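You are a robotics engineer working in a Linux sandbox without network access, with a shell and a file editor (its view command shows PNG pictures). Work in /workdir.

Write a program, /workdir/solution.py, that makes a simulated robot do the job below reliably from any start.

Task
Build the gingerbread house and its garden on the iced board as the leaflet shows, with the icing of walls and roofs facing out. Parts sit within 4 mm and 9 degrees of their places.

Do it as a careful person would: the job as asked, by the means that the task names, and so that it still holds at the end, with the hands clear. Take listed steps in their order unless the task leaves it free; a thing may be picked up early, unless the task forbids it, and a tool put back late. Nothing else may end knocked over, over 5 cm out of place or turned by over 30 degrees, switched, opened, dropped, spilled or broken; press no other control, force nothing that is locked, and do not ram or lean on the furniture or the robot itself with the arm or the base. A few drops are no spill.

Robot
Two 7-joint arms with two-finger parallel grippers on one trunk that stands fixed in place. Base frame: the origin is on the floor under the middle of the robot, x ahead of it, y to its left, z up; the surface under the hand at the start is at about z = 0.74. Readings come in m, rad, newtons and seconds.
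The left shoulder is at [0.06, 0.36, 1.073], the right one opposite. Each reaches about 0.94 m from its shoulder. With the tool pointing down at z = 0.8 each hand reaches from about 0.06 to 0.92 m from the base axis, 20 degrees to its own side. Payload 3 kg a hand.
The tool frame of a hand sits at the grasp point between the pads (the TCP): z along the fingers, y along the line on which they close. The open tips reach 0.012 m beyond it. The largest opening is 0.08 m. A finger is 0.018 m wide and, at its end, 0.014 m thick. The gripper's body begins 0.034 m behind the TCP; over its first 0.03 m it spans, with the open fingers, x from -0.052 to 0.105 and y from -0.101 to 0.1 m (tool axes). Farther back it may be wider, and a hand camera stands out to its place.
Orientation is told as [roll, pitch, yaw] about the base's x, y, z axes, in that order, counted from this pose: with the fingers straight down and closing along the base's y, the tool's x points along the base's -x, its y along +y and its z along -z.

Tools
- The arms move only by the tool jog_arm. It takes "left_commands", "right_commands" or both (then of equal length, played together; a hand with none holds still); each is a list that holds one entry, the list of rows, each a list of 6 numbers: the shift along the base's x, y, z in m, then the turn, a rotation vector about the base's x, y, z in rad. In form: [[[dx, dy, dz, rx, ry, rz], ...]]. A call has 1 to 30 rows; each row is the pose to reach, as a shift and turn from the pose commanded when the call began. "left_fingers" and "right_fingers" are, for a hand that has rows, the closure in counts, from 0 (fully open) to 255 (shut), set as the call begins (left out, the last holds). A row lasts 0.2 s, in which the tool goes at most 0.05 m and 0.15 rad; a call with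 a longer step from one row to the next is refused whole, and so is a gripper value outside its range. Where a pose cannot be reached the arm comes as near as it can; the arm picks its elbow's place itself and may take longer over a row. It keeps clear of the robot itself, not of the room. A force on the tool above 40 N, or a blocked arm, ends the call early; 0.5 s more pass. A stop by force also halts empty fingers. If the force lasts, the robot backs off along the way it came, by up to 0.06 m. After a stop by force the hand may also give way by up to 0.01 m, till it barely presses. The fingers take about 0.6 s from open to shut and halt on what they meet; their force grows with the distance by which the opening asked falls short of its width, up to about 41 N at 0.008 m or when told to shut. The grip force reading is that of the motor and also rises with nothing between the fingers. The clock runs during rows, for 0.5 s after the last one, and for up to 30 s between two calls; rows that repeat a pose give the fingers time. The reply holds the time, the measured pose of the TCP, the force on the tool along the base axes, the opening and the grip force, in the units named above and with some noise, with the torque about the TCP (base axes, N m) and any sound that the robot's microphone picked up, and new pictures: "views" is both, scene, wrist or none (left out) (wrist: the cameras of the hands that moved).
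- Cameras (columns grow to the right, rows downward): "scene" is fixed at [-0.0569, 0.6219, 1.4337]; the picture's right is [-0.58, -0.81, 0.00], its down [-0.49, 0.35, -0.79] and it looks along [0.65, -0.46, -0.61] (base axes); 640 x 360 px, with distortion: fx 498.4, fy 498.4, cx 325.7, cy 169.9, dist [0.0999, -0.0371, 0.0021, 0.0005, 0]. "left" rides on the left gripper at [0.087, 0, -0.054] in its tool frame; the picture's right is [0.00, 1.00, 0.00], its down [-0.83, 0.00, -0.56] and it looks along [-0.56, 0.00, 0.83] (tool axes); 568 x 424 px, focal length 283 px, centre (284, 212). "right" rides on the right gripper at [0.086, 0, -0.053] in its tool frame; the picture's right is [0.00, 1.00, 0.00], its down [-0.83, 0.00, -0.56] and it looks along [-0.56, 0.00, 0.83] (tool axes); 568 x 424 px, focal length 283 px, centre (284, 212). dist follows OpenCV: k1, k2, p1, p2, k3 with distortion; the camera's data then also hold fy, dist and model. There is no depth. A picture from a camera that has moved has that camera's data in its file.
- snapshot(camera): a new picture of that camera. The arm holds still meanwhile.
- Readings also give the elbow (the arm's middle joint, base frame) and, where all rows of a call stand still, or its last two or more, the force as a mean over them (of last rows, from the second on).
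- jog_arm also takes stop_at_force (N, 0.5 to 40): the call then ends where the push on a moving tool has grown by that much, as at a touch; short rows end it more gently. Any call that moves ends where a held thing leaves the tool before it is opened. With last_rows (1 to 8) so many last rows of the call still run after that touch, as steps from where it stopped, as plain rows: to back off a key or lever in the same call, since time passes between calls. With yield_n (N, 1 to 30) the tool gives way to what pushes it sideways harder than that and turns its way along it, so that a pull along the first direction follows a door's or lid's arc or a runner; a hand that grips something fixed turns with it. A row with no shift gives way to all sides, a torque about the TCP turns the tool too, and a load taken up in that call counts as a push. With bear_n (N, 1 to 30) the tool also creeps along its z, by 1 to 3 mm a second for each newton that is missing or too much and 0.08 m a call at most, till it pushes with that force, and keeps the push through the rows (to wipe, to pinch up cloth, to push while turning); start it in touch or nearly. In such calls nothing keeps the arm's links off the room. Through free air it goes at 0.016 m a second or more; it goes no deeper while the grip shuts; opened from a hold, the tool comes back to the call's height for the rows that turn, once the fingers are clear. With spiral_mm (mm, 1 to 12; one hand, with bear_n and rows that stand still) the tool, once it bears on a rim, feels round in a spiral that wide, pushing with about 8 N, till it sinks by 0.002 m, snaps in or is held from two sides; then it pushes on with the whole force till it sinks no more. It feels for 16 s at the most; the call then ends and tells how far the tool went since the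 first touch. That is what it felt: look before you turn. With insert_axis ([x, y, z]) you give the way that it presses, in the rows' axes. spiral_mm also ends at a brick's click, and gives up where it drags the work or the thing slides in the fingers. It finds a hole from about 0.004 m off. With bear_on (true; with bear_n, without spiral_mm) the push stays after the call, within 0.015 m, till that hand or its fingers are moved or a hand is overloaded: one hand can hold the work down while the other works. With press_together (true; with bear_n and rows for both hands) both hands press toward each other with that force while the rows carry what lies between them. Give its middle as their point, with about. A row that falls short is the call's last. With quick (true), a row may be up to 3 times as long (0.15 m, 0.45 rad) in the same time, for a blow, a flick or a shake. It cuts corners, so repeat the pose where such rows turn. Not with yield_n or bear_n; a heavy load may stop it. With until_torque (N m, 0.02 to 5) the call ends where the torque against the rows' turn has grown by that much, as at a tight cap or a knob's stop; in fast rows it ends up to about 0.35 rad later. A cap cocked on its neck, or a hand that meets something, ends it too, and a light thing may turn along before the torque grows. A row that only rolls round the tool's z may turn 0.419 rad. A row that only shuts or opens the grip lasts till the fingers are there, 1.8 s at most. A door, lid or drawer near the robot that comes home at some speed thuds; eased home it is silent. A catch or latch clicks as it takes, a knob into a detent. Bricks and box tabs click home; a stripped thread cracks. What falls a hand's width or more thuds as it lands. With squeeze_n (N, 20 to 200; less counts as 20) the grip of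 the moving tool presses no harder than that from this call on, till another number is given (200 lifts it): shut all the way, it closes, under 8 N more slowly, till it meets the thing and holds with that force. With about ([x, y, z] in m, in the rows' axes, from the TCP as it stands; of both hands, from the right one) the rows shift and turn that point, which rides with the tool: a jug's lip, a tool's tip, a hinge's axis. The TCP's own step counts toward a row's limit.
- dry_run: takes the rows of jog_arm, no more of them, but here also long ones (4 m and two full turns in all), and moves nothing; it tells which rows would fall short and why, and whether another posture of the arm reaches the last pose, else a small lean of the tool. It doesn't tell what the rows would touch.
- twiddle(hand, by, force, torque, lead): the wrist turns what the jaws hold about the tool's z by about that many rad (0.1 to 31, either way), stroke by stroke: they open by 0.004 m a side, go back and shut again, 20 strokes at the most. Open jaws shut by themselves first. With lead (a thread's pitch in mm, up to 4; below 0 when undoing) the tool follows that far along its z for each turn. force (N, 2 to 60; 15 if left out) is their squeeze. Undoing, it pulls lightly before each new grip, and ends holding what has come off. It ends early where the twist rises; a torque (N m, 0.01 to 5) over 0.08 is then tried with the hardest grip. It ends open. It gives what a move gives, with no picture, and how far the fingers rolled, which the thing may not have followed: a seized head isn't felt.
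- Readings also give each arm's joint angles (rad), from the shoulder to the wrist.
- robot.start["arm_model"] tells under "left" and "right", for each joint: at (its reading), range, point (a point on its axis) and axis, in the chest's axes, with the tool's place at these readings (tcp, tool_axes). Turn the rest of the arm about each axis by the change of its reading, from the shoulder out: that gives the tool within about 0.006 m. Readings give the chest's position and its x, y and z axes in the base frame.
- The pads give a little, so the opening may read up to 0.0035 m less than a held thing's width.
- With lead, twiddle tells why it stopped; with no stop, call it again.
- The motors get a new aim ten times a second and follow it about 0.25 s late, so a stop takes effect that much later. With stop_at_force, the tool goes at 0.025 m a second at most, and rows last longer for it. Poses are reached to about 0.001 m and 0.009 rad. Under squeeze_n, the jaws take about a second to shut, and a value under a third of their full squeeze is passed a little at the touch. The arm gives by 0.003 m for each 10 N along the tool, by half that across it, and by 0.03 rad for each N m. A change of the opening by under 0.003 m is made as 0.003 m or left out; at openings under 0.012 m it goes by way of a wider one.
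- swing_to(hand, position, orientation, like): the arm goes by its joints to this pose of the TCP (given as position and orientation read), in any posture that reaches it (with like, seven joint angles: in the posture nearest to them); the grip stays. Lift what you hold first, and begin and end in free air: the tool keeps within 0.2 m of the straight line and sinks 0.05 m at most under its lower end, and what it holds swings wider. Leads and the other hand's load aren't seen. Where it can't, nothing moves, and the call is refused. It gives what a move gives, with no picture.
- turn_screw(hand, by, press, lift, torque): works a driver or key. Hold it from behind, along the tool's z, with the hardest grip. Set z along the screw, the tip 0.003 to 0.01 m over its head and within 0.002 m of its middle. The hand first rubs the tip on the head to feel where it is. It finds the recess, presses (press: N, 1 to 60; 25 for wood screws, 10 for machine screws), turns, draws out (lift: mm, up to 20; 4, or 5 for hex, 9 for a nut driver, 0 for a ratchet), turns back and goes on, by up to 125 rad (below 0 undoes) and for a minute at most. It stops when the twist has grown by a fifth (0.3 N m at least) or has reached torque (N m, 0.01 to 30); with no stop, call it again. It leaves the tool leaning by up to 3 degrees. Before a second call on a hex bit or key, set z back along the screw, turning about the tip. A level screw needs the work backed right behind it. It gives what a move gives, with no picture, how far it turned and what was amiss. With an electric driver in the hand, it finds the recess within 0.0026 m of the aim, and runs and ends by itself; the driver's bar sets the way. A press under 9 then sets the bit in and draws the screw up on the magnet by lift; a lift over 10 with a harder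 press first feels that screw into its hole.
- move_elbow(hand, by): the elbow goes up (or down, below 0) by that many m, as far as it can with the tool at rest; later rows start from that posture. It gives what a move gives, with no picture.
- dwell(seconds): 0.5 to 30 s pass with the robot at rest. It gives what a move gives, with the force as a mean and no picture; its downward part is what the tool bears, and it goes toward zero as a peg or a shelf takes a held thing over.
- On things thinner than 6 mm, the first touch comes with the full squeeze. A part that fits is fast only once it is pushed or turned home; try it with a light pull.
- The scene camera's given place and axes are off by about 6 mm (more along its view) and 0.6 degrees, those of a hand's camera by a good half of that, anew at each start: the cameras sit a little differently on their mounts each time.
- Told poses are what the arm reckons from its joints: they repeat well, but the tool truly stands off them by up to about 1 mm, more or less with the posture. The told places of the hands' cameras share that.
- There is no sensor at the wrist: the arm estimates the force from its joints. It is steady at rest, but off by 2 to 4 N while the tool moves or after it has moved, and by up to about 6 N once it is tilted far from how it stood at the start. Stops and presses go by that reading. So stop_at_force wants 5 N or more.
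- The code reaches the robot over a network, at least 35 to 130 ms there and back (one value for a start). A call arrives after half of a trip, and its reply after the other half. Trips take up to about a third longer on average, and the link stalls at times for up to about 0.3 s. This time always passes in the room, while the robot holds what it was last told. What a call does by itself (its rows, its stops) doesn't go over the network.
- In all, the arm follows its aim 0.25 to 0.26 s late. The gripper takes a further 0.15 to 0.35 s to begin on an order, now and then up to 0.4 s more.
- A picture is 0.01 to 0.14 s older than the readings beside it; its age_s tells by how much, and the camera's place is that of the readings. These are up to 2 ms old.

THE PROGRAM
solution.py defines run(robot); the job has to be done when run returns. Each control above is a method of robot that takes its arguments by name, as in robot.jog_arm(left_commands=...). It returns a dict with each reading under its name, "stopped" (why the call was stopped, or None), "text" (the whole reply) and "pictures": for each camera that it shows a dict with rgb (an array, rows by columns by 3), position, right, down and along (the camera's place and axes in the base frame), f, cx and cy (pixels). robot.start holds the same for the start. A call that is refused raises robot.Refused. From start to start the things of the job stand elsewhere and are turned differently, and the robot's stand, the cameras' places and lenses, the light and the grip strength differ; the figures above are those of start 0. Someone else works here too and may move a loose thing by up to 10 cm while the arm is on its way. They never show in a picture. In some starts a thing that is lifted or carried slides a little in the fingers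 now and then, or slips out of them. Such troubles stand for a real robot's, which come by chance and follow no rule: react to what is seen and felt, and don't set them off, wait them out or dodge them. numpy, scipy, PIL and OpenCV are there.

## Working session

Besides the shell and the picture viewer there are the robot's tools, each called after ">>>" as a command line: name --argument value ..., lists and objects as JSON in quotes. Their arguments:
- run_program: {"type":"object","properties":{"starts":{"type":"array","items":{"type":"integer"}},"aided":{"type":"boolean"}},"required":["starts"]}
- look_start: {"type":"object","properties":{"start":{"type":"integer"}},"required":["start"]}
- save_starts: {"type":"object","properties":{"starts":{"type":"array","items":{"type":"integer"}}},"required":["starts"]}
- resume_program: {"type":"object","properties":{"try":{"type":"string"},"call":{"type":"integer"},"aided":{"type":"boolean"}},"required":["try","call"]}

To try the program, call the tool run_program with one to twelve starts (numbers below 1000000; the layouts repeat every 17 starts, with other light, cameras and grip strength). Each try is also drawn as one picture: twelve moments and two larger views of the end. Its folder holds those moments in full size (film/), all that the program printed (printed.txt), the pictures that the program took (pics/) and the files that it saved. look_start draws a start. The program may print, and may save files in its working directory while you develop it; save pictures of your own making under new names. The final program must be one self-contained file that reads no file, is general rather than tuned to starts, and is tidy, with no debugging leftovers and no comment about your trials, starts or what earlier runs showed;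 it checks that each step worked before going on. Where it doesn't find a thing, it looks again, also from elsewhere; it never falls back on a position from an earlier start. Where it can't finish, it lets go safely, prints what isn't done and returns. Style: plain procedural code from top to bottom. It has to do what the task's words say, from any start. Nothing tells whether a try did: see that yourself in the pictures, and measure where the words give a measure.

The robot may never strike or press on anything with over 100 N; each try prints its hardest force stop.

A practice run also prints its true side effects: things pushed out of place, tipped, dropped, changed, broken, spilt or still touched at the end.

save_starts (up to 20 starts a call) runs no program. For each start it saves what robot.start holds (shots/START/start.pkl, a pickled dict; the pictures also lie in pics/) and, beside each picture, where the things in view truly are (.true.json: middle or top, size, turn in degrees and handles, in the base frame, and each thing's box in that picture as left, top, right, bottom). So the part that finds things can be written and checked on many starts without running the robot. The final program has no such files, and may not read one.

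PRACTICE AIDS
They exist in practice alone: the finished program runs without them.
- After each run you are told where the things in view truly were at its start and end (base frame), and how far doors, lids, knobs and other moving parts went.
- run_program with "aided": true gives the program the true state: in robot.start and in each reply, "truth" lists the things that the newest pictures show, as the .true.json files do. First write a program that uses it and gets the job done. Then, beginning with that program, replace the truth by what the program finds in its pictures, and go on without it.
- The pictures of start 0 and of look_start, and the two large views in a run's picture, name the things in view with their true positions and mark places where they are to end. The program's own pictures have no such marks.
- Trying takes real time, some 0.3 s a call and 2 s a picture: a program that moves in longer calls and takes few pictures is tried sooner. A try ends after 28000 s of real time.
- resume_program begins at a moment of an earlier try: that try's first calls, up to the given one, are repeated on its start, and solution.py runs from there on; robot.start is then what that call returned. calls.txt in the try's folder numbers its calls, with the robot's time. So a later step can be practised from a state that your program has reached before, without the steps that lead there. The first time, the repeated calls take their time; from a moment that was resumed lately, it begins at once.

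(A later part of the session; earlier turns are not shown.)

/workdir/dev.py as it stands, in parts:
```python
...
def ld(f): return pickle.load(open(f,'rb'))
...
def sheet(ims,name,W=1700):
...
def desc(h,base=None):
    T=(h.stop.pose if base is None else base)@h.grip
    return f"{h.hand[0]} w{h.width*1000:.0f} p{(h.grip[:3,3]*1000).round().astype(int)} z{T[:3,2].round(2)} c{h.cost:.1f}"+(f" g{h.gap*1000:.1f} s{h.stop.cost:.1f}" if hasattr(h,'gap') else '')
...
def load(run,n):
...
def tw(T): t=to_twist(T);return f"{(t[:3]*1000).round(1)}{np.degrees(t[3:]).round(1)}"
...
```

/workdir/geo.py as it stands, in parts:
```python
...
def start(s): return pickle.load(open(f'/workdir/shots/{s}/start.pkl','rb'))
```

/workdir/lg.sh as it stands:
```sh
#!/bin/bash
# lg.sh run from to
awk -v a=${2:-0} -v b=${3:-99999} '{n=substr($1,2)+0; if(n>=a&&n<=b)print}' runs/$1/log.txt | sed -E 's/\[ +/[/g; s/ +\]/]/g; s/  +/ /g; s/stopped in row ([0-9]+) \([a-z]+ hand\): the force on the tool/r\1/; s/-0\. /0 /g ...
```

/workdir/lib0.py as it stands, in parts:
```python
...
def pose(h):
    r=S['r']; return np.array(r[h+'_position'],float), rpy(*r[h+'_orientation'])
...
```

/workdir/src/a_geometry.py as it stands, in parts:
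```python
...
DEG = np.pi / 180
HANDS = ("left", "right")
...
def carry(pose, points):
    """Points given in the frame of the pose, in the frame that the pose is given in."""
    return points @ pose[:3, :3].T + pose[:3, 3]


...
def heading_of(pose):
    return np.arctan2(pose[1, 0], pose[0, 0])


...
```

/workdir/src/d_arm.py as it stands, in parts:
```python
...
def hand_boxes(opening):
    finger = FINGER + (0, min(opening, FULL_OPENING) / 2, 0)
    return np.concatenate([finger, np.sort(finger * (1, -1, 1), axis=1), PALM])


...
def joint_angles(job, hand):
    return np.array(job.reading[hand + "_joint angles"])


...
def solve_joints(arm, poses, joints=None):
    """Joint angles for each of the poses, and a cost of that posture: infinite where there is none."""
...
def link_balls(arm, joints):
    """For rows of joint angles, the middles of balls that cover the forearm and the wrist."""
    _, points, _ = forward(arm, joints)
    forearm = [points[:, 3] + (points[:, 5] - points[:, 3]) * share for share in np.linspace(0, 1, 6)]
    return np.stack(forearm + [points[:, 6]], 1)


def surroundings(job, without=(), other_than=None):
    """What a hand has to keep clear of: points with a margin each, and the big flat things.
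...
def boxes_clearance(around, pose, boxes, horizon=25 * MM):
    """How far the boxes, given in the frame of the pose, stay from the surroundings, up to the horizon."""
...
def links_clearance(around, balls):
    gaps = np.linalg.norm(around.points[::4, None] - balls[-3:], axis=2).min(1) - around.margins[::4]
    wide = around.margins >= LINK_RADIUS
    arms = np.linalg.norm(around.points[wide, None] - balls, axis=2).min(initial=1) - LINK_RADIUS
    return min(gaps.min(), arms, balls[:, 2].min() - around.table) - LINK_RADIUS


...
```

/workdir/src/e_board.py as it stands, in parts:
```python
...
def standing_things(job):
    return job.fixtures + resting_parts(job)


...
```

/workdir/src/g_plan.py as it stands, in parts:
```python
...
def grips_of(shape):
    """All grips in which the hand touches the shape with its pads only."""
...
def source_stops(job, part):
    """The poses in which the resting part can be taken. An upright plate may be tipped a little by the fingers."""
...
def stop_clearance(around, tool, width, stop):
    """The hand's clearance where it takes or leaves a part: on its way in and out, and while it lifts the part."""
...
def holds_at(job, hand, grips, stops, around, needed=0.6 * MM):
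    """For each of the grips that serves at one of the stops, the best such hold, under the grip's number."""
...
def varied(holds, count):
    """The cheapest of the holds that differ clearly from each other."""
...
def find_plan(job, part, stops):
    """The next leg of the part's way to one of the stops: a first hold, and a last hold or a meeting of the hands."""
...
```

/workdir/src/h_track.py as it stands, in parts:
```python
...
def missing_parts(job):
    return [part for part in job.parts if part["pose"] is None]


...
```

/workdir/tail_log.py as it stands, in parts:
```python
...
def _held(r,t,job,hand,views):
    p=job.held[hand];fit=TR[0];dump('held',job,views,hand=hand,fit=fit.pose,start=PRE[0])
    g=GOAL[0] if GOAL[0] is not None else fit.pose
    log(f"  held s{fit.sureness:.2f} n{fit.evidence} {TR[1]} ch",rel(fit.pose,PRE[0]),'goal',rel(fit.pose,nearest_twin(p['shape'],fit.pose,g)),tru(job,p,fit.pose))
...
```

>>> run_program --starts '[43,60,77,94]' --aided true

```text
start 43: the program ran to its end; ended at 165 s after 129 calls; force stops 0; side effects: none; picture: runs/017_start43/film.png
truly, at the start (base frame, m): gingerbread side wall middle [0.78, 0.445, 0.781], turned -90.0 degrees; gingerbread side wall middle [0.78, -0.045, 0.781], turned -90.0 degrees; gingerbread door gable middle [0.855, 0.445, 0.796], turned -90.0 degrees; gingerbread window gable middle [0.855, -0.045, 0.796], turned -90.0 degrees; gingerbread roof middle [0.616, 0.45, 0.75], turned 138.0 degrees; gingerbread roof middle [0.605, -0.059, 0.75], turned -53.0 degrees; gingerbread ridge middle [0.71, 0.445, 0.763], turned -90.0 degrees; gingerbread chimney middle [0.612, 0.594, 0.76], turned 60.0 degrees; gingerbread door middle [0.64, -0.21, 0.769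], turned -90.0 degrees; tall fir foot middle [0.78, 0.585, 0.788], turned -90.0 degrees; tall fir tip middle [0.855, 0.585, 0.79], turned -90.0 degrees; short fir foot middle [0.78, -0.185, 0.776], turned -90.0 degrees; short fir tip middle [0.855, -0.185, 0.777], turned -90.0 degrees; gingerbread fence middle [0.71, -0.02, 0.764], turned -90.0 degrees; gingerbread fence middle [0.71, -0.13, 0.764], turned -90.0 degrees; gumdrop middle [0.632, 0.671, 0.752], turned -58.0 degrees
truly, at the end (base frame, m): gingerbread side wall middle [0.78, 0.445, 0.781], turned -90.0 degrees; gingerbread side wall middle [0.78, -0.045, 0.781], turned -90.0 degrees; gingerbread door gable middle [0.855, 0.445, 0.796], turned -90.0 degrees; gingerbread window gable middle [0.855, -0.045, 0.796], turned -90.0 degrees; gingerbread roof middle [0.616, 0.45, 0.75], turned 138.0 degrees; gingerbread roof middle [0.605, -0.059, 0.75], turned -53.0 degrees; gingerbread ridge middle [0.71, 0.445, 0.763], turned -90.0 degrees; gingerbread chimney middle [0.613, 0.594, 0.76], turned 60.0 degrees; gingerbread door middle [0.64, -0.21, 0.769], turned -90.0 degrees; tall fir foot middle [0.78, 0.585, 0.788], turned -90.0 degrees; tall fir tip middle [0.855, 0.585, 0.79], turned -90.0 degrees; short fir foot middle [0.78, -0.185, 0.776], turned -90.0 degrees; short fir tip middle [0.855, -0.185, 0.777], turned -90.0 degrees; gingerbread fence middle [0.71, -0.02, 0.764], turned -90.0 degrees; gingerbread fence middle [0.71, -0.13, 0.764], turned -90.0 degrees; gumdrop middle [0.632, 0.671, 0.752], turned -58.0 degrees
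x 1 [26.7x23.9] 27.2/5 26.9/6 26.9/6 27.2/4 26.6/8 26.9/6 [26.9x23.7]
y 1 [28.1x23.1] 23.2/4 23.0/6 23.2/4 23.5/3 22.7/10 23.0/5 [28.3x23.1]
x 0 [26.9x23.8] 26.9/6 26.9/6 26.9/6 27.2/4 26.6/9 27.2/5 [26.8x23.9]
y 0 [28.0x23.1] 23.2/7 23.2/6 23.0/6 23.5/3 22.7/10 23.5/4 [28.2x23.1]

start 60: the program ran to its end; ended at 166 s after 129 calls; force stops 0; side effects: none; picture: runs/017_start60/film.png
truly, at the start (base frame, m): gingerbread side wall middle [0.78, 0.445, 0.781], turned -90.0 degrees; gingerbread side wall middle [0.78, -0.045, 0.781], turned -90.0 degrees; gingerbread door gable middle [0.855, 0.445, 0.796], turned -90.0 degrees; gingerbread window gable middle [0.855, -0.045, 0.796], turned -90.0 degrees; gingerbread roof middle [0.616, 0.45, 0.75], turned 138.0 degrees; gingerbread roof middle [0.605, -0.059, 0.75], turned -53.0 degrees; gingerbread ridge middle [0.71, 0.445, 0.763], turned -90.0 degrees; gingerbread chimney middle [0.612, 0.594, 0.76], turned 60.0 degrees; gingerbread door middle [0.64, -0.21, 0.769], turned -90.0 degrees; tall fir foot middle [0.78, 0.585, 0.788], turned -90.0 degrees; tall fir tip middle [0.855, 0.585, 0.79], turned -90.0 degrees; short fir foot middle [0.78, -0.185, 0.776], turned -90.0 degrees; short fir tip middle [0.855, -0.185, 0.777], turned -90.0 degrees; gingerbread fence middle [0.71, -0.02, 0.764], turned -90.0 degrees; gingerbread fence middle [0.71, -0.13, 0.764], turned -90.0 degrees; gumdrop middle [0.632, 0.671, 0.752], turned -58.0 degrees
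truly, at the end (base frame, m): gingerbread side wall middle [0.78, 0.445, 0.781], turned -90.0 degrees; gingerbread side wall middle [0.78, -0.045, 0.781], turned -90.0 degrees; gingerbread door gable middle [0.855, 0.445, 0.796], turned -90.0 degrees; gingerbread window gable middle [0.855, -0.045, 0.796], turned -90.0 degrees; gingerbread roof middle [0.616, 0.45, 0.75], turned 138.0 degrees; gingerbread roof middle [0.605, -0.059, 0.75], turned -53.0 degrees; gingerbread ridge middle [0.71, 0.445, 0.763], turned -90.0 degrees; gingerbread chimney middle [0.613, 0.595, 0.76], turned 60.0 degrees; gingerbread door middle [0.64, -0.21, 0.769], turned -90.0 degrees; tall fir foot middle [0.78, 0.585, 0.788], turned -90.0 degrees; tall fir tip middle [0.855, 0.585, 0.79], turned -90.0 degrees; short fir foot middle [0.78, -0.185, 0.776], turned -90.0 degrees; short fir tip middle [0.855, -0.185, 0.777], turned -90.0 degrees; gingerbread fence middle [0.71, -0.02, 0.764], turned -90.0 degrees; gingerbread fence middle [0.71, -0.13, 0.764], turned -90.0 degrees; gumdrop middle [0.632, 0.671, 0.752], turned -58.0 degrees
x 1 [27.0x24.5] 26.8/8 26.8/8 27.0/7 27.4/3 27.0/12 27.0/8 [27.0x23.9]
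y 1 [28.4x23.3] 23.2/6 23.2/6 23.2/7 23.2/5 23.0/11 23.2/5 [28.2x23.3]
x 0 [27.0x24.0] 27.0/6 27.0/8 27.2/6 27.4/2 26.8/11 27.2/8 [26.9x24.0]
y 0 [28.5x23.2] 23.4/7 23.4/7 23.2/7 23.4/4 22.6/9 22.8/7 [28.4x23.0]

start 77: the program ran to its end; ended at 161 s after 129 calls; force stops 0; side effects: none; picture: runs/017_start77/film.png
truly, at the start (base frame, m): gingerbread side wall middle [0.78, 0.445, 0.781], turned -90.0 degrees; gingerbread side wall middle [0.78, -0.045, 0.781], turned -90.0 degrees; gingerbread door gable middle [0.855, 0.445, 0.796], turned -90.0 degrees; gingerbread window gable middle [0.855, -0.045, 0.796], turned -90.0 degrees; gingerbread roof middle [0.616, 0.45, 0.75], turned 138.0 degrees; gingerbread roof middle [0.605, -0.059, 0.75], turned -52.0 degrees; gingerbread ridge middle [0.71, 0.445, 0.763], turned -90.0 degrees; gingerbread chimney middle [0.612, 0.594, 0.76], turned 61.0 degrees; gingerbread door middle [0.64, -0.21, 0.769], turned -90.0 degrees; tall fir foot middle [0.78, 0.585, 0.788], turned -90.0 degrees; tall fir tip middle [0.855, 0.585, 0.79], turned -90.0 degrees; short fir foot middle [0.78, -0.185, 0.776], turned -90.0 degrees; short fir tip middle [0.855, -0.185, 0.777], turned -90.0 degrees; gingerbread fence middle [0.71, -0.02, 0.764], turned -90.0 degrees; gingerbread fence middle [0.71, -0.13, 0.764], turned -90.0 degrees; gumdrop middle [0.631, 0.671, 0.752], turned -58.0 degrees
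truly, at the end (base frame, m): gingerbread side wall middle [0.78, 0.445, 0.781], turned -90.0 degrees; gingerbread side wall middle [0.78, -0.045, 0.781], turned -90.0 degrees; gingerbread door gable middle [0.855, 0.445, 0.796], turned -90.0 degrees; gingerbread window gable middle [0.855, -0.045, 0.796], turned -90.0 degrees; gingerbread roof middle [0.616, 0.45, 0.75], turned 138.0 degrees; gingerbread roof middle [0.605, -0.059, 0.75], turned -52.0 degrees; gingerbread ridge middle [0.71, 0.445, 0.763], turned -90.0 degrees; gingerbread chimney middle [0.612, 0.595, 0.76], turned 61.0 degrees; gingerbread door middle [0.64, -0.21, 0.769], turned -90.0 degrees; tall fir foot middle [0.78, 0.585, 0.788], turned -90.0 degrees; tall fir tip middle [0.855, 0.585, 0.79], turned -90.0 degrees; short fir foot middle [0.78, -0.185, 0.776], turned -90.0 degrees; short fir tip middle [0.855, -0.185, 0.777], turned -90.0 degrees; gingerbread fence middle [0.71, -0.02, 0.764], turned -90.0 degrees; gingerbread fence middle [0.71, -0.13, 0.764], turned -90.0 degrees; gumdrop middle [0.631, 0.671, 0.752], turned -58.0 degrees
x 1 [28.5x25.5] 27.2/4 27.2/4 27.0/6 27.4/2 27.2/9 27.2/5 [28.5x25.6]
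y 1 [29.7x24.5] 23.4/4 23.4/4 23.4/4 23.6/2 23.0/8 23.4/5 [29.8x24.6]
x 0 [28.6x25.6] 27.4/4 27.2/4 27.0/6 27.4/3 27.0/8 27.2/5 [28.7x25.7]
y 0 [29.7x24.5] 23.4/5 23.4/4 23.4/4 23.6/2 23.0/9 23.2/5 [29.8x24.5]

start 94: the program ran to its end; ended at 164 s after 129 calls; force stops 0; side effects: gb chimney broken; picture: runs/017_start94/film.png
truly, at the start (base frame, m): gingerbread side wall middle [0.78, 0.445, 0.781], turned -90.0 degrees; gingerbread side wall middle [0.78, -0.045, 0.781], turned -90.0 degrees; gingerbread door gable middle [0.855, 0.445, 0.796], turned -90.0 degrees; gingerbread window gable middle [0.855, -0.045, 0.796], turned -90.0 degrees; gingerbread roof middle [0.616, 0.45, 0.75], turned 138.0 degrees; gingerbread roof middle [0.605, -0.059, 0.75], turned -52.0 degrees; gingerbread ridge middle [0.71, 0.445, 0.763], turned -90.0 degrees; gingerbread chimney middle [0.612, 0.594, 0.76], turned 61.0 degrees; gingerbread door middle [0.64, -0.21, 0.769], turned -90.0 degrees; tall fir foot middle [0.78, 0.585, 0.788], turned -90.0 degrees; tall fir tip middle [0.855, 0.585, 0.79], turned -90.0 degrees; short fir foot middle [0.78, -0.185, 0.776], turned -90.0 degrees; short fir tip middle [0.855, -0.185, 0.777], turned -90.0 degrees; gingerbread fence middle [0.71, -0.02, 0.764], turned -90.0 degrees; gingerbread fence middle [0.71, -0.13, 0.764], turned -90.0 degrees; gumdrop middle [0.631, 0.671, 0.752], turned -58.0 degrees
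truly, at the end (base frame, m): gingerbread side wall middle [0.78, 0.445, 0.781], turned -90.0 degrees; gingerbread side wall middle [0.78, -0.045, 0.781], turned -90.0 degrees; gingerbread door gable middle [0.855, 0.445, 0.796], turned -90.0 degrees; gingerbread window gable middle [0.855, -0.045, 0.796], turned -90.0 degrees; gingerbread roof middle [0.616, 0.45, 0.75], turned 138.0 degrees; gingerbread roof middle [0.605, -0.059, 0.75], turned -52.0 degrees; gingerbread ridge middle [0.71, 0.445, 0.763], turned -90.0 degrees; gingerbread chimney middle [0.613, 0.595, 0.76], turned 61.0 degrees; gingerbread door middle [0.64, -0.21, 0.769], turned -90.0 degrees; tall fir foot middle [0.78, 0.585, 0.788], turned -90.0 degrees; tall fir tip middle [0.855, 0.585, 0.79], turned -90.0 degrees; short fir foot middle [0.78, -0.185, 0.776], turned -90.0 degrees; short fir tip middle [0.855, -0.185, 0.777], turned -90.0 degrees; gingerbread fence middle [0.71, -0.02, 0.764], turned -90.0 degrees; gingerbread fence middle [0.71, -0.13, 0.764], turned -90.0 degrees; gumdrop middle [0.631, 0.671, 0.752], turned -58.0 degrees
x 1 [28.7x25.6] 26.6/12 26.6/10 26.6/14 26.4/12 24.7/2 25.0/0 [25.8x25.8]
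y 1 [27.1x24.8] 23.3/14 22.8/10 22.8/12 23.3/5 22.8/17 22.8/9 [27.2x24.8]
x 0 [25.7x25.5] 25.0/0 25.2/0 25.2/0 26.2/0 24.2/8 25.4/0 [24.9x25.8]
y 0 [26.3x24.7] 22.8/12 23.0/8 22.8/9 23.3/5 22.3/14 22.3/8 [26.3x24.2]
```

```bash
cd /workdir && export OMP_NUM_THREADS=1 OPENBLAS_NUM_THREADS=1
grep -h -m2 -B1 -A1 "no way was found" runs/014_start{22,36,9,0}/log.txt | cut -c1-140; cat > t28.py <<'E'
from dev import *
import sys
for a in sys.argv[1:]:
    run,n=a.split(':');job,vs,d=load(run,f'{int(n):04d}_plan');part=job.parts[d['part']];stops=d['stops']
    around=surroundings(job,[part]);grips=grips_of(part['shape']);print(a,part['kind'],tw(part['pose']),'floor',around.table-job.table,[p['kind'] for p in missing_parts(job)],len(grips),len(stops))
    for h in HANDS:
        A=holds_at(job,h,grips,source_stops(job,part),around);B=holds_at(job,h,grips,stops,around)
        print(' ',h,len(A),len(B),len(set(A)&set(B)),[desc(x) for x in varied(A.values(),3)],[desc(x) for x in varied(B.values(),2)])
    t=time.time();P=find_plan(job,part,stops);print('  plan',P and (desc(P.first),P.last and desc(P.last)),round(time.time()-t))
E
```

```text
[551 984s] PLAN chimney 1s None
[551 984s] TROUBLE no way was found to move the chimney s0.79 n298
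[581 1047s]   NEAR [0.83 0.35 0.76] 1s missing [] 0
--
[581 1047s] PLAN chimney 0s None
[581 1047s] TROUBLE no way was found to move the chimney s0.81 n1149
[610 1111s]   NEAR [0.83 0.35 0.76] 0s missing [] 0
--
[413 796s] PLAN chimney 1s None
[413 796s] TROUBLE no way was found to move the chimney s0.74 n288
[435 850s]   NEAR [0.9  0.4  0.76] 0s missing [] 0
--
[435 850s] PLAN chimney 0s None
[435 850s] TROUBLE no way was found to move the chimney s0.79 n429
[453 897s]   NEAR [0.9  0.4  0.76] 0s missing [] 0
--
[883 1534s] PLAN chimney 1s None
[883 1534s] TROUBLE no way was found to move the chimney s0.65 n33
[914 1603s]   NEAR [0.75 0.23 0.78] 3s missing [] 0
--
[914 1603s] PLAN chimney 1s None
[914 1603s] TROUBLE no way was found to move the chimney s0.44 n27
[945 1671s]   NEAR [0.75 0.23 0.78] 3s missing [] 0
--
[961 1971s] PLAN side wall 23s None
[961 1971s] TROUBLE no way was found to move the side wall s0.95 n821
[1002 2080s]   NEAR [0.66 0.08 0.78] 6s missing [] 0
```

```bash
cd /workdir && export OMP_NUM_THREADS=1 OPENBLAS_NUM_THREADS=1 && python t28.py 014_start22:551 014_start36:413 014_start9:883; ./lg.sh 014_start9 713 883 130 | head -30; ./lg.sh 014_start0 920 962 140
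```

```text
014_start22:551 chimney [834.7 346.  739. ][ 0.  -0.  42.6] floor 0.0 [] 1630 2
  left 0 372 0 [] ['l w26 p[ 0  0 19] z[ 0.  0. -1.] c0.0 g8.0 s0.0', 'l w26 p[ 0  0 19] z[ 0.  0. -1.] c0.0 g8.0 s0.0']
  right 0 292 0 [] ['r w26 p[ 0  0 19] z[ 0.  0. -1.] c0.0 g8.0 s0.0', 'r w26 p[ 0  0 19] z[ 0.  0. -1.] c0.0 g8.0 s0.0']
  plan None 0
014_start36:413 chimney [900.  399.2 739.4][  0.   -0.  -16.6] floor 0.0 [] 1630 2
  left 0 318 0 [] ['l w26 p[ 0  0 19] z[-0. -0. -1.] c0.0 g8.0 s0.0', 'l w26 p[ 0  0 19] z[-0. -0. -1.] c0.0 g8.0 s0.0']
  right 0 244 0 [] ['r w26 p[ 0  0 19] z[-0. -0. -1.] c0.0 g8.0 s0.0', 'r w26 p[ 0  0 19] z[-0. -0. -1.] c0.0 g8.0 s0.0']
  plan None 0
014_start9:883 chimney [752.1 248.4 776.9][ 37.   49.1 -97.6] floor 0.0 [] 1630 2
  left 0 256 0 [] ['l w26 p[ 0  0 19] z[ 0.  0. -1.] c0.0 g8.0 s0.0', 'l w26 p[ 0  0 19] z[ 0.  0. -1.] c0.0 g8.0 s0.0']
  right 0 22 0 [] ['r w27 p[ 0 -1 32] z[ 0.87 -0.   -0.5 ] c1.1 g7.3 s0.0', 'r w27 p[ 0  1 32] z[ 0.87 -0.   -0.5 ] c1.1 g7.3 s0.0']
  plan None 1
[713 1222s] search chimney s0.31 [630.1 515.1 738.9][-2.1 -3. 78.1]
[713 1222s] search chimney s0.35 [630. 517.4 738.5][5.1 -6.7 54.9]
[713 1222s] NEAR [0.63 0.51 0.76] 2s missing ['chimney'] 1
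[748 1290s] search chimney s0.21 [633.1 515.2 739.7][-5.7 -3.6 113.9]
[748 1290s] TABLE 1s missing ['chimney'] 1
[779 1340s] search chimney s0.37 [630.8 516.8 739.3][4. -8. 57.2]
[779 1340s] search chimney s0.29 [626.7 517.1 737.8][10. -3. 148.3]
[779 1340s] NEAR [0.63 0.52 0.76] 2s missing ['chimney'] 1
[820 1420s] search chimney s0.34 [630.6 516.3 739.4][0.6 0.8 -124.6]
[820 1420s] TABLE 1s missing ['chimney'] 1
[849 1468s] search chimney s0.38 [631.4 516.3 738.6][2.9 -6.8 61.3]
[849 1468s] search chimney s0.30 [630. 514.5 738.8][-0.1 -2.1 167.6]
[849 1468s] NEAR [0.63 0.52 0.76] 2s missing ['chimney'] 1
[849 1468s] STEP chimney
[883 1534s] REVIEW roof [0.4 1.7 -1.2][0.4 0.1 0.] s0.63
[883 1534s] search chimney s0.33 [780.7 205.3 792.8][-28.7 107.6 -30.4]
[883 1534s] search chimney s0.69 [752.1 248.4 776.9][37. 49.1 -97.6]
[883 1534s] NEAR [0.72 0.2 0.76] 4s missing [] 0
[883 1534s] PLAN chimney 1s None
[883 1534s] TROUBLE no way was found to move the chimney s0.65 n33
[922 1912s] opening 0.0067 F [-2.9, 0.7, 0.9]
[928 1920s] held s0.93 n253 MOVED from 0.83/2 ch [-0.4 0. -0.][-0.1 -0.1 -0.3] goal [-0.1 -0.3 39.8][0.2 0. -0.3] TRUE[0.9 -0.3 0.4] y-90 ti
[931 1924s] held s0.92 n256 stay/1 ch [0.1 -0.1 -0.2][0 0 0.] goal [0.4 -0.2 10.2][0.1 0. -0.2] TRUE[1.4 0.5 0.9] y-90 tilt0
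[934 1928s] held s0.86 n165 stay/2 ch [-0.3 0. -0.3][0 0. -0.] goal [0.3 0.1 0.9][0.1 0. -0.3] TRUE[0.5 0.2 1.3] y-90 tilt0
[938 1933s] PLACED fence s0.89 n335 stay/1 [0.3 0.1 -0.1][0. 0 -0.2] TRUE[0.5 0.2 1.3] y-90 tilt0
[961 1971s] REVIEW side wall [1. 2.5 -7.7][0 0. -0.6] s0.66
[961 1971s] STEP left wall
[961 1971s] PLAN side wall 23s None
[961 1971s] TROUBLE no way was found to move the side wall s0.95 n821
```

```bash
cd /workdir && export OMP_NUM_THREADS=1 OPENBLAS_NUM_THREADS=1 && cat > t29.py <<'E'
from dev import *
def plot(job,name,extra=()):
    im=np.full((800,900,3),255,np.uint8)
    for th in standing_things(job)+list(extra):
        p=carry(th['pose'],th['shape']['skin'])
        for q in p[np.argsort(p[:,2])]:
            h=min((q[2]-.74)/.15,1);cv2.circle(im,(int(450-(q[1]-.1)*750),int(800-(q[0]-.3)*950)),1,(int(255*h),120,int(255*(1-h))),-1)
    return im
ims=[]
for run,n in(('014_start22',551),('014_start36',413)):
    job,vs,d=load(run,f'{int(n):04d}_plan');part=job.parts[d['part']];ims.append(plot(job,'a'))
    print(tw(job.leaflet['pose']),heading_of(job.leaflet['pose'])/DEG)
    st=source_stops(job,part)[0];around=surroundings(job,[part]);grips=grips_of(part['shape'])
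    tools=st.pose@np.array([g.grip for g in grips]);k=np.flatnonzero(tools[:,2,2]<-.3)
    J,c=solve_joints(job.arms['left'],tools[k]);k2=k[np.isfinite(c)];print(len(k),len(k2))
    gaps=np.array([stop_clearance(around,tools[i],grips[i].width,st) for i in k2]);print('clear',(gaps>.0006).sum(),gaps.max())
    B=link_balls(job.arms['left'],J[np.isfinite(c)]);lg=np.array([links_clearance(around,b) for b in B]);print('links',((gaps>.0006)&(lg>.005)).sum(),lg[gaps>.0006].max(initial=-1))
    for i in k2[np.argsort(-gaps)[:4]]: print(tools[i][:3,2].round(2),tools[i][:3,0].round(2),stop_clearance(around,tools[i],grips[i].width,st))
sheet(ims,'a',1900)
E
python t29.py
```

```text
[856.7 -36.3 739.8][-22.1  25.4 -95.1] -97.59998476009483
530 251
clear 1 0.0013777505076249974
links 0 -0.015410182504780524
[ 0.34 -0.37 -0.87] [ 0.59 -0.64  0.5 ] 0.0013777505076249974
[ 0.34 -0.37 -0.87] [ 0.59 -0.64  0.5 ] -0.00028725243983259915
[ 0.34 -0.37 -0.87] [ 0.59 -0.64  0.5 ] -0.00028725243983262344
[ 0.34 -0.37 -0.87] [ 0.59 -0.64  0.5 ] -0.0002872524398326616
[821.9 108.8 738.8][-23.9  23.  -85.7] -87.84298774647536
530 24
clear 0 -0.010820815098313886
links 0 -1.0
[ 0.48 -0.14 -0.87] [-0.83  0.25 -0.5 ] -0.010820815098313886
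[ 0.48 -0.14 -0.87] [-0.83  0.25 -0.5 ] -0.011116542149325882
[ 0.48 -0.14 -0.87] [-0.83  0.25 -0.5 ] -0.011145818820832095
[ 0.48 -0.14 -0.87] [-0.83  0.25 -0.5 ] -0.011145818820832095
```

View /workdir/pics/a.png

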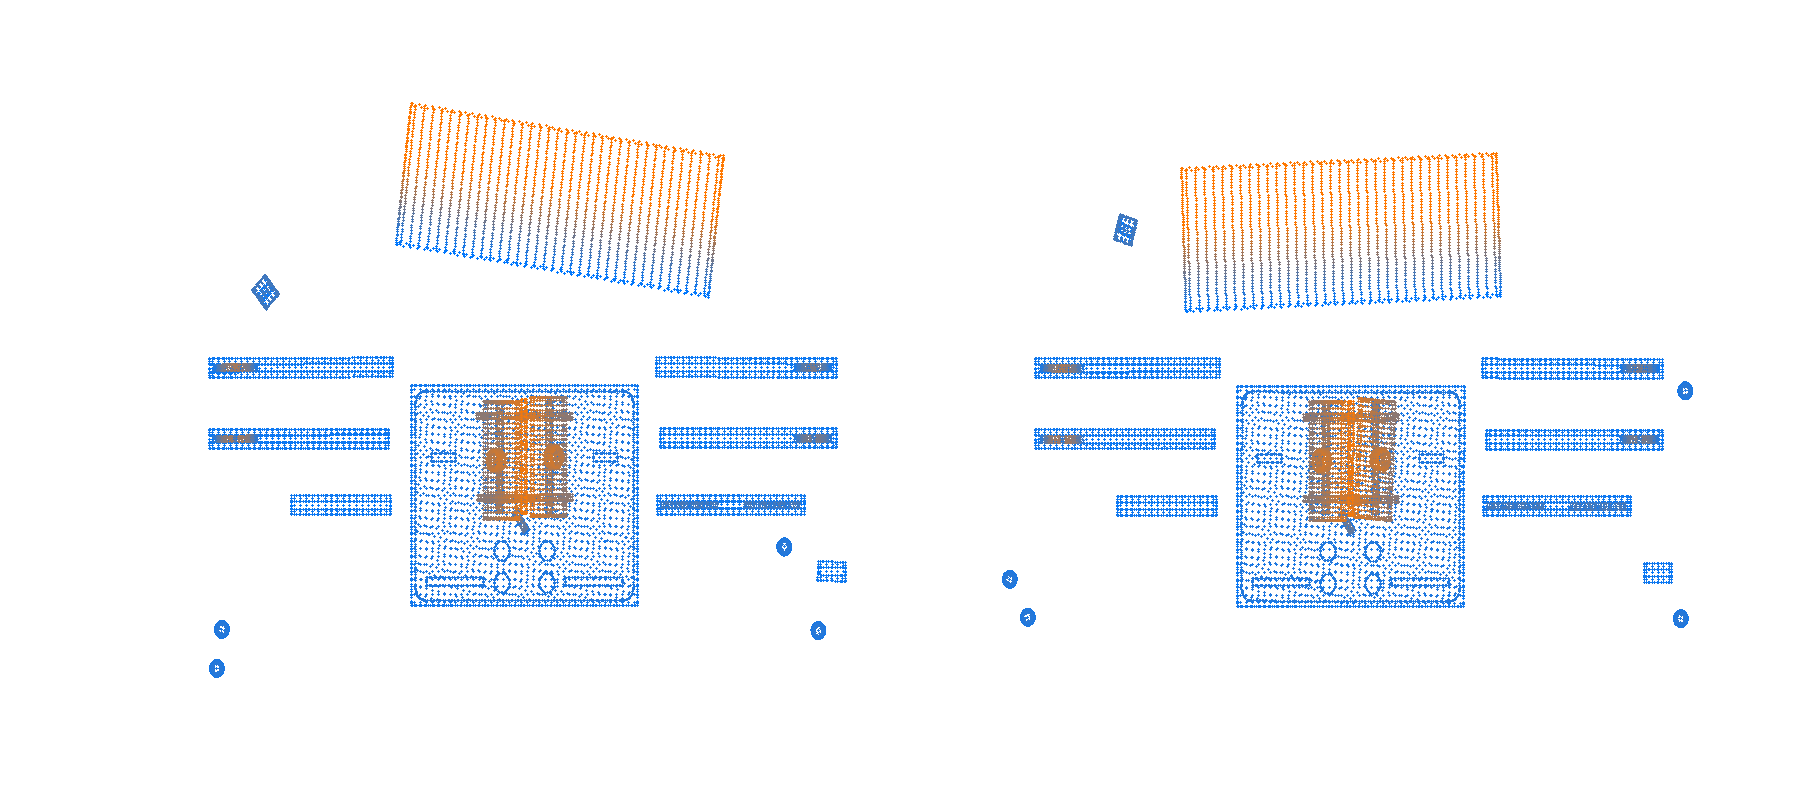

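```bash
cd /workdir && export OMP_NUM_THREADS=1 OPENBLAS_NUM_THREADS=1 && grep -h -E "finds no way|cannot make way|STOP.*40|stopped on its way" runs/014_start{22,36,0}/log.txt | cut -c1-150 | awk '{k=$4 $5 $6 $7 $8; if(k!=p || NR<4)print; p=k}'; cat > t30.py <<'E'
from dev import *
import sys
for a in sys.argv[1:]:
    run,n=a.split(':');job,vs,d=load(run,f'{int(n):04d}_trouble');print(a,{h:job.held[h] and job.held[h]['kind'] for h in HANDS})
    for h in HANDS:
        ar=surroundings(job,other_than=h);T=job.aim[h];J=joint_angles(job,h);o=job.reading[h+'_opening']
        print('  ',h,(T[:3,3]*1000).round(),'z',T[:3,2].round(2),'J',J.round(2),'open',o,'clear %.1f links %.1f'%(1000*boxes_clearance(ar,T,hand_boxes(o)),1000*links_clearance(ar,link_balls(job.arms[h],J[None])[0])),'ik',solve_joints(job.arms[h],T[None],J[None])[1])
print(job.arms['right']['limits'].T)
E
```

```text
[318 584s] TROUBLE the left hand finds no way s0.86 n462
[344 628s] TROUBLE the left hand finds no way s0.72 n525
[381 681s] TROUBLE the left hand finds no way s0.87 n734
[405 724s] TROUBLE the right hand finds no way s0.86 n631
[1180 2345s] TROUBLE the left hand finds no way s0.96 n108
[204 398s] TROUBLE the right hand was stopped on its way: out of reach s0.65 n396
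[281 540s] TROUBLE the left hand finds no way s0.87 n369
[426 809s] TROUBLE the right hand finds no way s0.82 n463
[683 1385s] TROUBLE the right hand cannot make way s0.62 n155
```

```bash
cd /workdir && export OMP_NUM_THREADS=1 OPENBLAS_NUM_THREADS=1 && python t30.py 014_start22:318 014_start22:405 014_start22:1180 014_start0:281 014_start0:426 014_start36:204; ./lg.sh 014_start22 314 318 150;  ./lg.sh 014_start22 1170 1180 150; ./lg.sh 014_start0 272 281 150; ./lg.sh 014_start0 398 428 150; ./lg.sh 014_start36 196 204 150
```

```text
014_start22:318 {'left': None, 'right': None}
   left [ 480.  400. 1039.] z [-0.  0. -1.] J [-0.53 -0.38  0.42  2.52  0.18  0.98 -0.24] open 0.0295 clear 25.0 links 300.0 ik [0.032]
   right [ 480. -400. 1039.] z [ 0. -0. -1.] J [ 0.09 -0.35 -0.18  2.52 -0.08  0.96 -0.03] open 0.08 clear 25.0 links 308.4 ik [0.006]
014_start22:405 {'left': None, 'right': None}
   left [ 421. -317.  879.] z [ 0.67  0.31 -0.67] J [ 1.21  1.06  0.09  1.   -0.93  1.36 -2.  ] open 0.0797 clear 24.2 links 46.9 ik [0.148]
   right [ 480. -399. 1040.] z [ 0. -0. -1.] J [ 0.55 -0.42 -0.61  2.51 -0.28  1.    0.12] open 0.08 clear 22.7 links 59.4 ik [0.068]
014_start22:1180 {'left': 'red gumdrop', 'right': None}
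   left [570. 201. 961.] z [-0.44  0.55 -0.71] J [ 0.61  0.52 -0.2   1.64 -0.26  1.69 -0.44] open 0.0158 clear 25.0 links 120.1 ik [0.016]
   right [ 480. -400. 1039.] z [-0. -0. -1.] J [-2.29  0.55  2.25  2.5  -0.49  1.06  0.29] open 0.08 clear 25.0 links 308.9 ik [0.792]
014_start0:281 {'left': None, 'right': None}
   left [ 480.  400. 1039.] z [ 0.  0. -1.] J [-0.53 -0.37  0.42  2.51  0.18  0.98 -0.24] open 0.0294 clear 25.0 links 298.8 ik [0.032]
   right [ 480. -400. 1039.] z [ 0.  0. -1.] J [-0.35 -0.35  0.25  2.52  0.1   0.97 -0.18] open 0.08 clear 25.0 links 320.1 ik [0.011]
014_start0:426 {'left': None, 'right': None}
   left [ 480.  400. 1039.] z [ 0. -0. -1.] J [-0.28 -0.35  0.18  2.52  0.07  0.96 -0.15] open 0.0124 clear 25.0 links 157.1 ik [0.006]
   right [493. 114. 911.] z [ 0.57  0.16 -0.81] J [ 1.55  0.51 -0.76  2.18 -0.52  0.08  1.18] open 0.08 clear 25.0 links 131.2 ik [inf]
014_start36:204 {'left': None, 'right': None}
   left [ 528. -258.  808.] z [ 0.08 -0.87 -0.49] J [0.44 1.04 0.62 1.46 1.69 0.24 0.45] open 0.0335 clear 23.5 links 37.0 ik [1.287]
   right [ 668.   38. 1104.] z [-0.18  0.39 -0.91] J [ 2.86 -1.16 -1.6   1.19 -0.79  1.49 -2.39] open 0.0795 clear 25.0 links 156.5 ik [inf]
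[[-2.762 -1.628 -2.762  0.66  -2.762  0.2   -3.548]
 [ 2.762  1.628  2.762  2.937  2.762  3.024  1.977]]
[314 573s] PLACED roof s0.86 n462 MOVED from 0.57/2 [-3.5 0.2 -0.3][-1. 0.1 -0.1] TRUE[-0.4 3.8 5.2] y-90 tilt45
[314 573s] STEP right roof
[314 573s] PLAN roof 1s l w22 p[2 -16 28] z[0.25 0.07 -0.97] c0.9 g6.7 s0.0 > l w22 p[2 -16 28] z[0.13 0.52 -0.84] c1.0 g8.0 s0.0 GOAL
[318 584s] TROUBLE the left hand finds no way s0.86 n462
[1170 2324s] watch [470.5 -375.9 898.][18.2 139.9 97.5]
[1171 2325s] grip s0.96 c1.0 n108 stay/1 [0.2 0. -0.][0. 0. -0.] TRUE[0.3 -0.8 0.8] y-3 tilt0
[1175 2332s] opening 0.0158 F [-0.8, -0.4, -1.7]
[1180 2345s] TROUBLE the left hand finds no way s0.96 n108
[1180 2345s] STEP right red gumdrop
[1180 2345s] PLAN red gumdrop 0s l w17 p[0 0 21] z[0 0.71 -0.71] c0.0 > l w17 p[0 0 21] z[0.71 0. -0.71] c1.9 g3.5 s0.5 GOAL
[273 523s] held s0.67 n383 stay/5 ch [-0.1 0 0.][-0.3 0.1 0.1] goal [0.1 -0.1 0.7][-0.5 0.1 0.] TRUE[-2.5 4.8 5.7] y90 tilt45
[277 528s] PLACED roof s0.87 n366 MOVED from 0.48/2 [-3. 0. -0.9][-0.5 0.4 0.1] TRUE[0.5 4.6 6.3] y90 tilt45
[277 528s] STEP right roof
[277 528s] PLAN roof 2s l w22 p[3 -16 29] z[-0.26 0.04 -0.97] c0.9 g6.7 s0.0 > l w22 p[3 -16 29] z[0.22 0.59 -0.78] c1.1 g8.0 s0.0 GOAL
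[281 540s] TROUBLE the left hand finds no way s0.87 n369
[402 771s] watch [396.1 86.6 902.7][73.5 96.9 67.8]
[403 772s] grip s0.77 c1.0 n194 stay/2 [0 -0.1 0.1][0. -0.2 0.] TRUE[0.7 0.3 1.7] y-90 tilt0
[407 778s] opening 0.0064 F [-1.0, -0.3, 0.3]
[413 786s] held s0.76 n377 stay/2 ch [0.4 -0.7 0.1][-0.2 -0.2 0.1] goal [0.1 -0.9 39.7][-0.2 -0.2 0.2] TRUE[0.8 0.1 1.2] y-90 tilt0
[416 790s] held s0.78 n377 stay/2 ch [0 -0.2 0.2][0 0. 0.1] goal [-0.3 -1.2 11.2][-0.2 -0.2 0.3] TRUE[0.2 0.4 1.7] y-90 tilt0
[419 794s] held s0.76 n330 stay/2 ch [0.3 -0.3 0.2][0 0. 0.] goal [-0.3 0.4 1.1][-0.3 -0.2 0.3] TRUE[0.1 -0.2 0.8] y-90 tilt0
[423 799s] PLACED tall fir foot s0.79 n459 stay/2 [-0.1 0.5 0.1][0. 0 0.3] TRUE[0.9 -0.1 1.8] y-90 tilt0
[423 799s] STEP short fir foot
[423 799s] PLAN short fir foot 4s r w6 p[11 0 33] z[0 0.5 -0.87] c0.3 g8.0 s0.0 > r w6 p[11 0 33] z[0 0.5 -0.87] c0.5 g8.0 s0.0 GOAL
[426 809s] TROUBLE the right hand finds no way s0.82 n463
[204 398s] TROUBLE the right hand was stopped on its way: out of reach s0.65 n396
```

```bash
cd /workdir && export OMP_NUM_THREADS=1 OPENBLAS_NUM_THREADS=1 && ./lg.sh 014_start22 1160 1166 170 | tail -1; ./lg.sh 014_start22 1181 1200 150|head -3; sed -n 1176,1181p runs/014_start22/calls.txt | tr '\n' ' '; cat > t30.py <<'E'
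from dev import *
import sys
for run in ('014_start9','014_start22','014_start36','014_start0'):
    J={h:[] for h in HANDS}
    for f in sorted(glob.glob(f'runs/{run}/d*_held.pkl')+glob.glob(f'runs/{run}/d*_plan.pkl')):
        d=ld(f)
        for h in HANDS: J[h].append(d['reading'][h+'_joint angles'])
    for h in HANDS:
        a=np.array(J[h]);print(run,h[0],len(a),'odd',((np.abs(a[:,0])>2)|(np.abs(a[:,2])>2)).sum(),'J3>1',(np.abs(a[:,2])>1).sum(),a.min(0).round(1),a.max(0).round(1))
print(ld('shots/0/start.pkl')['arm_model']['left']['range'])
E
python t30.py
```

```text
[1162 2293s] PLAN red gumdrop 6s l w17 p[0 0 21] z[-0.44 0.55 -0.71] c1.1 g5.0 s0.0 > l w17 p[0 0 21] z[0.57 0.42 -0.71] c2.4 g1.8 s0.2 GOAL
[1187 2365s] watch [808.6 -168.7 873.2][106.6 -89.4 -95.5]
[1189 2367s] held s0.60 n96 MOVED from 0.43/5 ch [0.6 -0.1 1.5][0.2 2.7 -0.] goal [0 -0.3 24.][0.3 2.6 0.] TRUE[-0.6 -0.3 -0.1] y-131 tilt0
[1193 2371s] held s0.82 n137 MOVED from 0.61/2 ch [-1.6 -0.1 -1.4][0.1 4.4 -0.] goal [-1.9 -0.2 5.][0.3 4.4 0.] TRUE[0 -0.4 0.9] y-131 tilt3
1176 2334.4 s jog_arm 1177 2335.4 s dry_run 1178 2340.2 s jog_arm 1179 2341.3 s dry_run 1180 2344.9 s jog_arm 1181 2346.1 s dry_run 014_start9 l 99 odd 1 J3>1 3 [-0.4 -0.6 -2.1  0.8 -1.4  0.4 -3.2] [1.9 1.1 0.5 2.5 1.4 1.7 1.3]
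014_start9 r 99 odd 0 J3>1 0 [-0.2 -0.4 -0.4  0.9 -1.1  0.3 -3. ] [1.  1.3 0.6 2.5 1.8 1.  1.6]
014_start22 l 96 odd 0 J3>1 0 [-0.7 -0.6 -0.9  0.8 -2.   0.4 -2. ] [1.2 1.2 0.9 2.5 0.7 1.7 1.2]
014_start22 r 96 odd 1 J3>1 9 [-2.3 -0.4 -0.9  0.8 -1.6  0.4 -3.1] [1.2 1.5 2.2 2.5 1.1 1.6 2.1]
014_start36 l 74 odd 0 J3>1 0 [-0.3 -0.5 -0.8  0.9 -1.6  0.6 -2. ] [1.1 1.1 0.6 2.5 0.6 1.7 1.3]
014_start36 r 74 odd 5 J3>1 11 [-0.5 -1.1 -2.5  0.9 -1.6  0.3 -3.1] [2.8 1.  0.9 2.6 0.8 1.6 2.1]
014_start0 l 90 odd 0 J3>1 0 [-0.4 -0.5 -0.7  1.2 -1.7  0.4 -3.2] [1.3 0.9 0.8 2.5 1.6 1.6 1.5]
014_start0 r 90 odd 0 J3>1 0 [-0.4 -0.3 -0.9  0.8 -1.1  0.1 -3.2] [1.7 1.1 0.9 2.5 1.1 1.5 1.4]
[[-2.86234, 2.86234], [-1.72788, 1.72788], [-2.86234, 2.86234], [0.10472, 3.03687], [-2.86234, 2.86234], [-0.57596, 3.12414], [-3.64774, 2.07694]]
```

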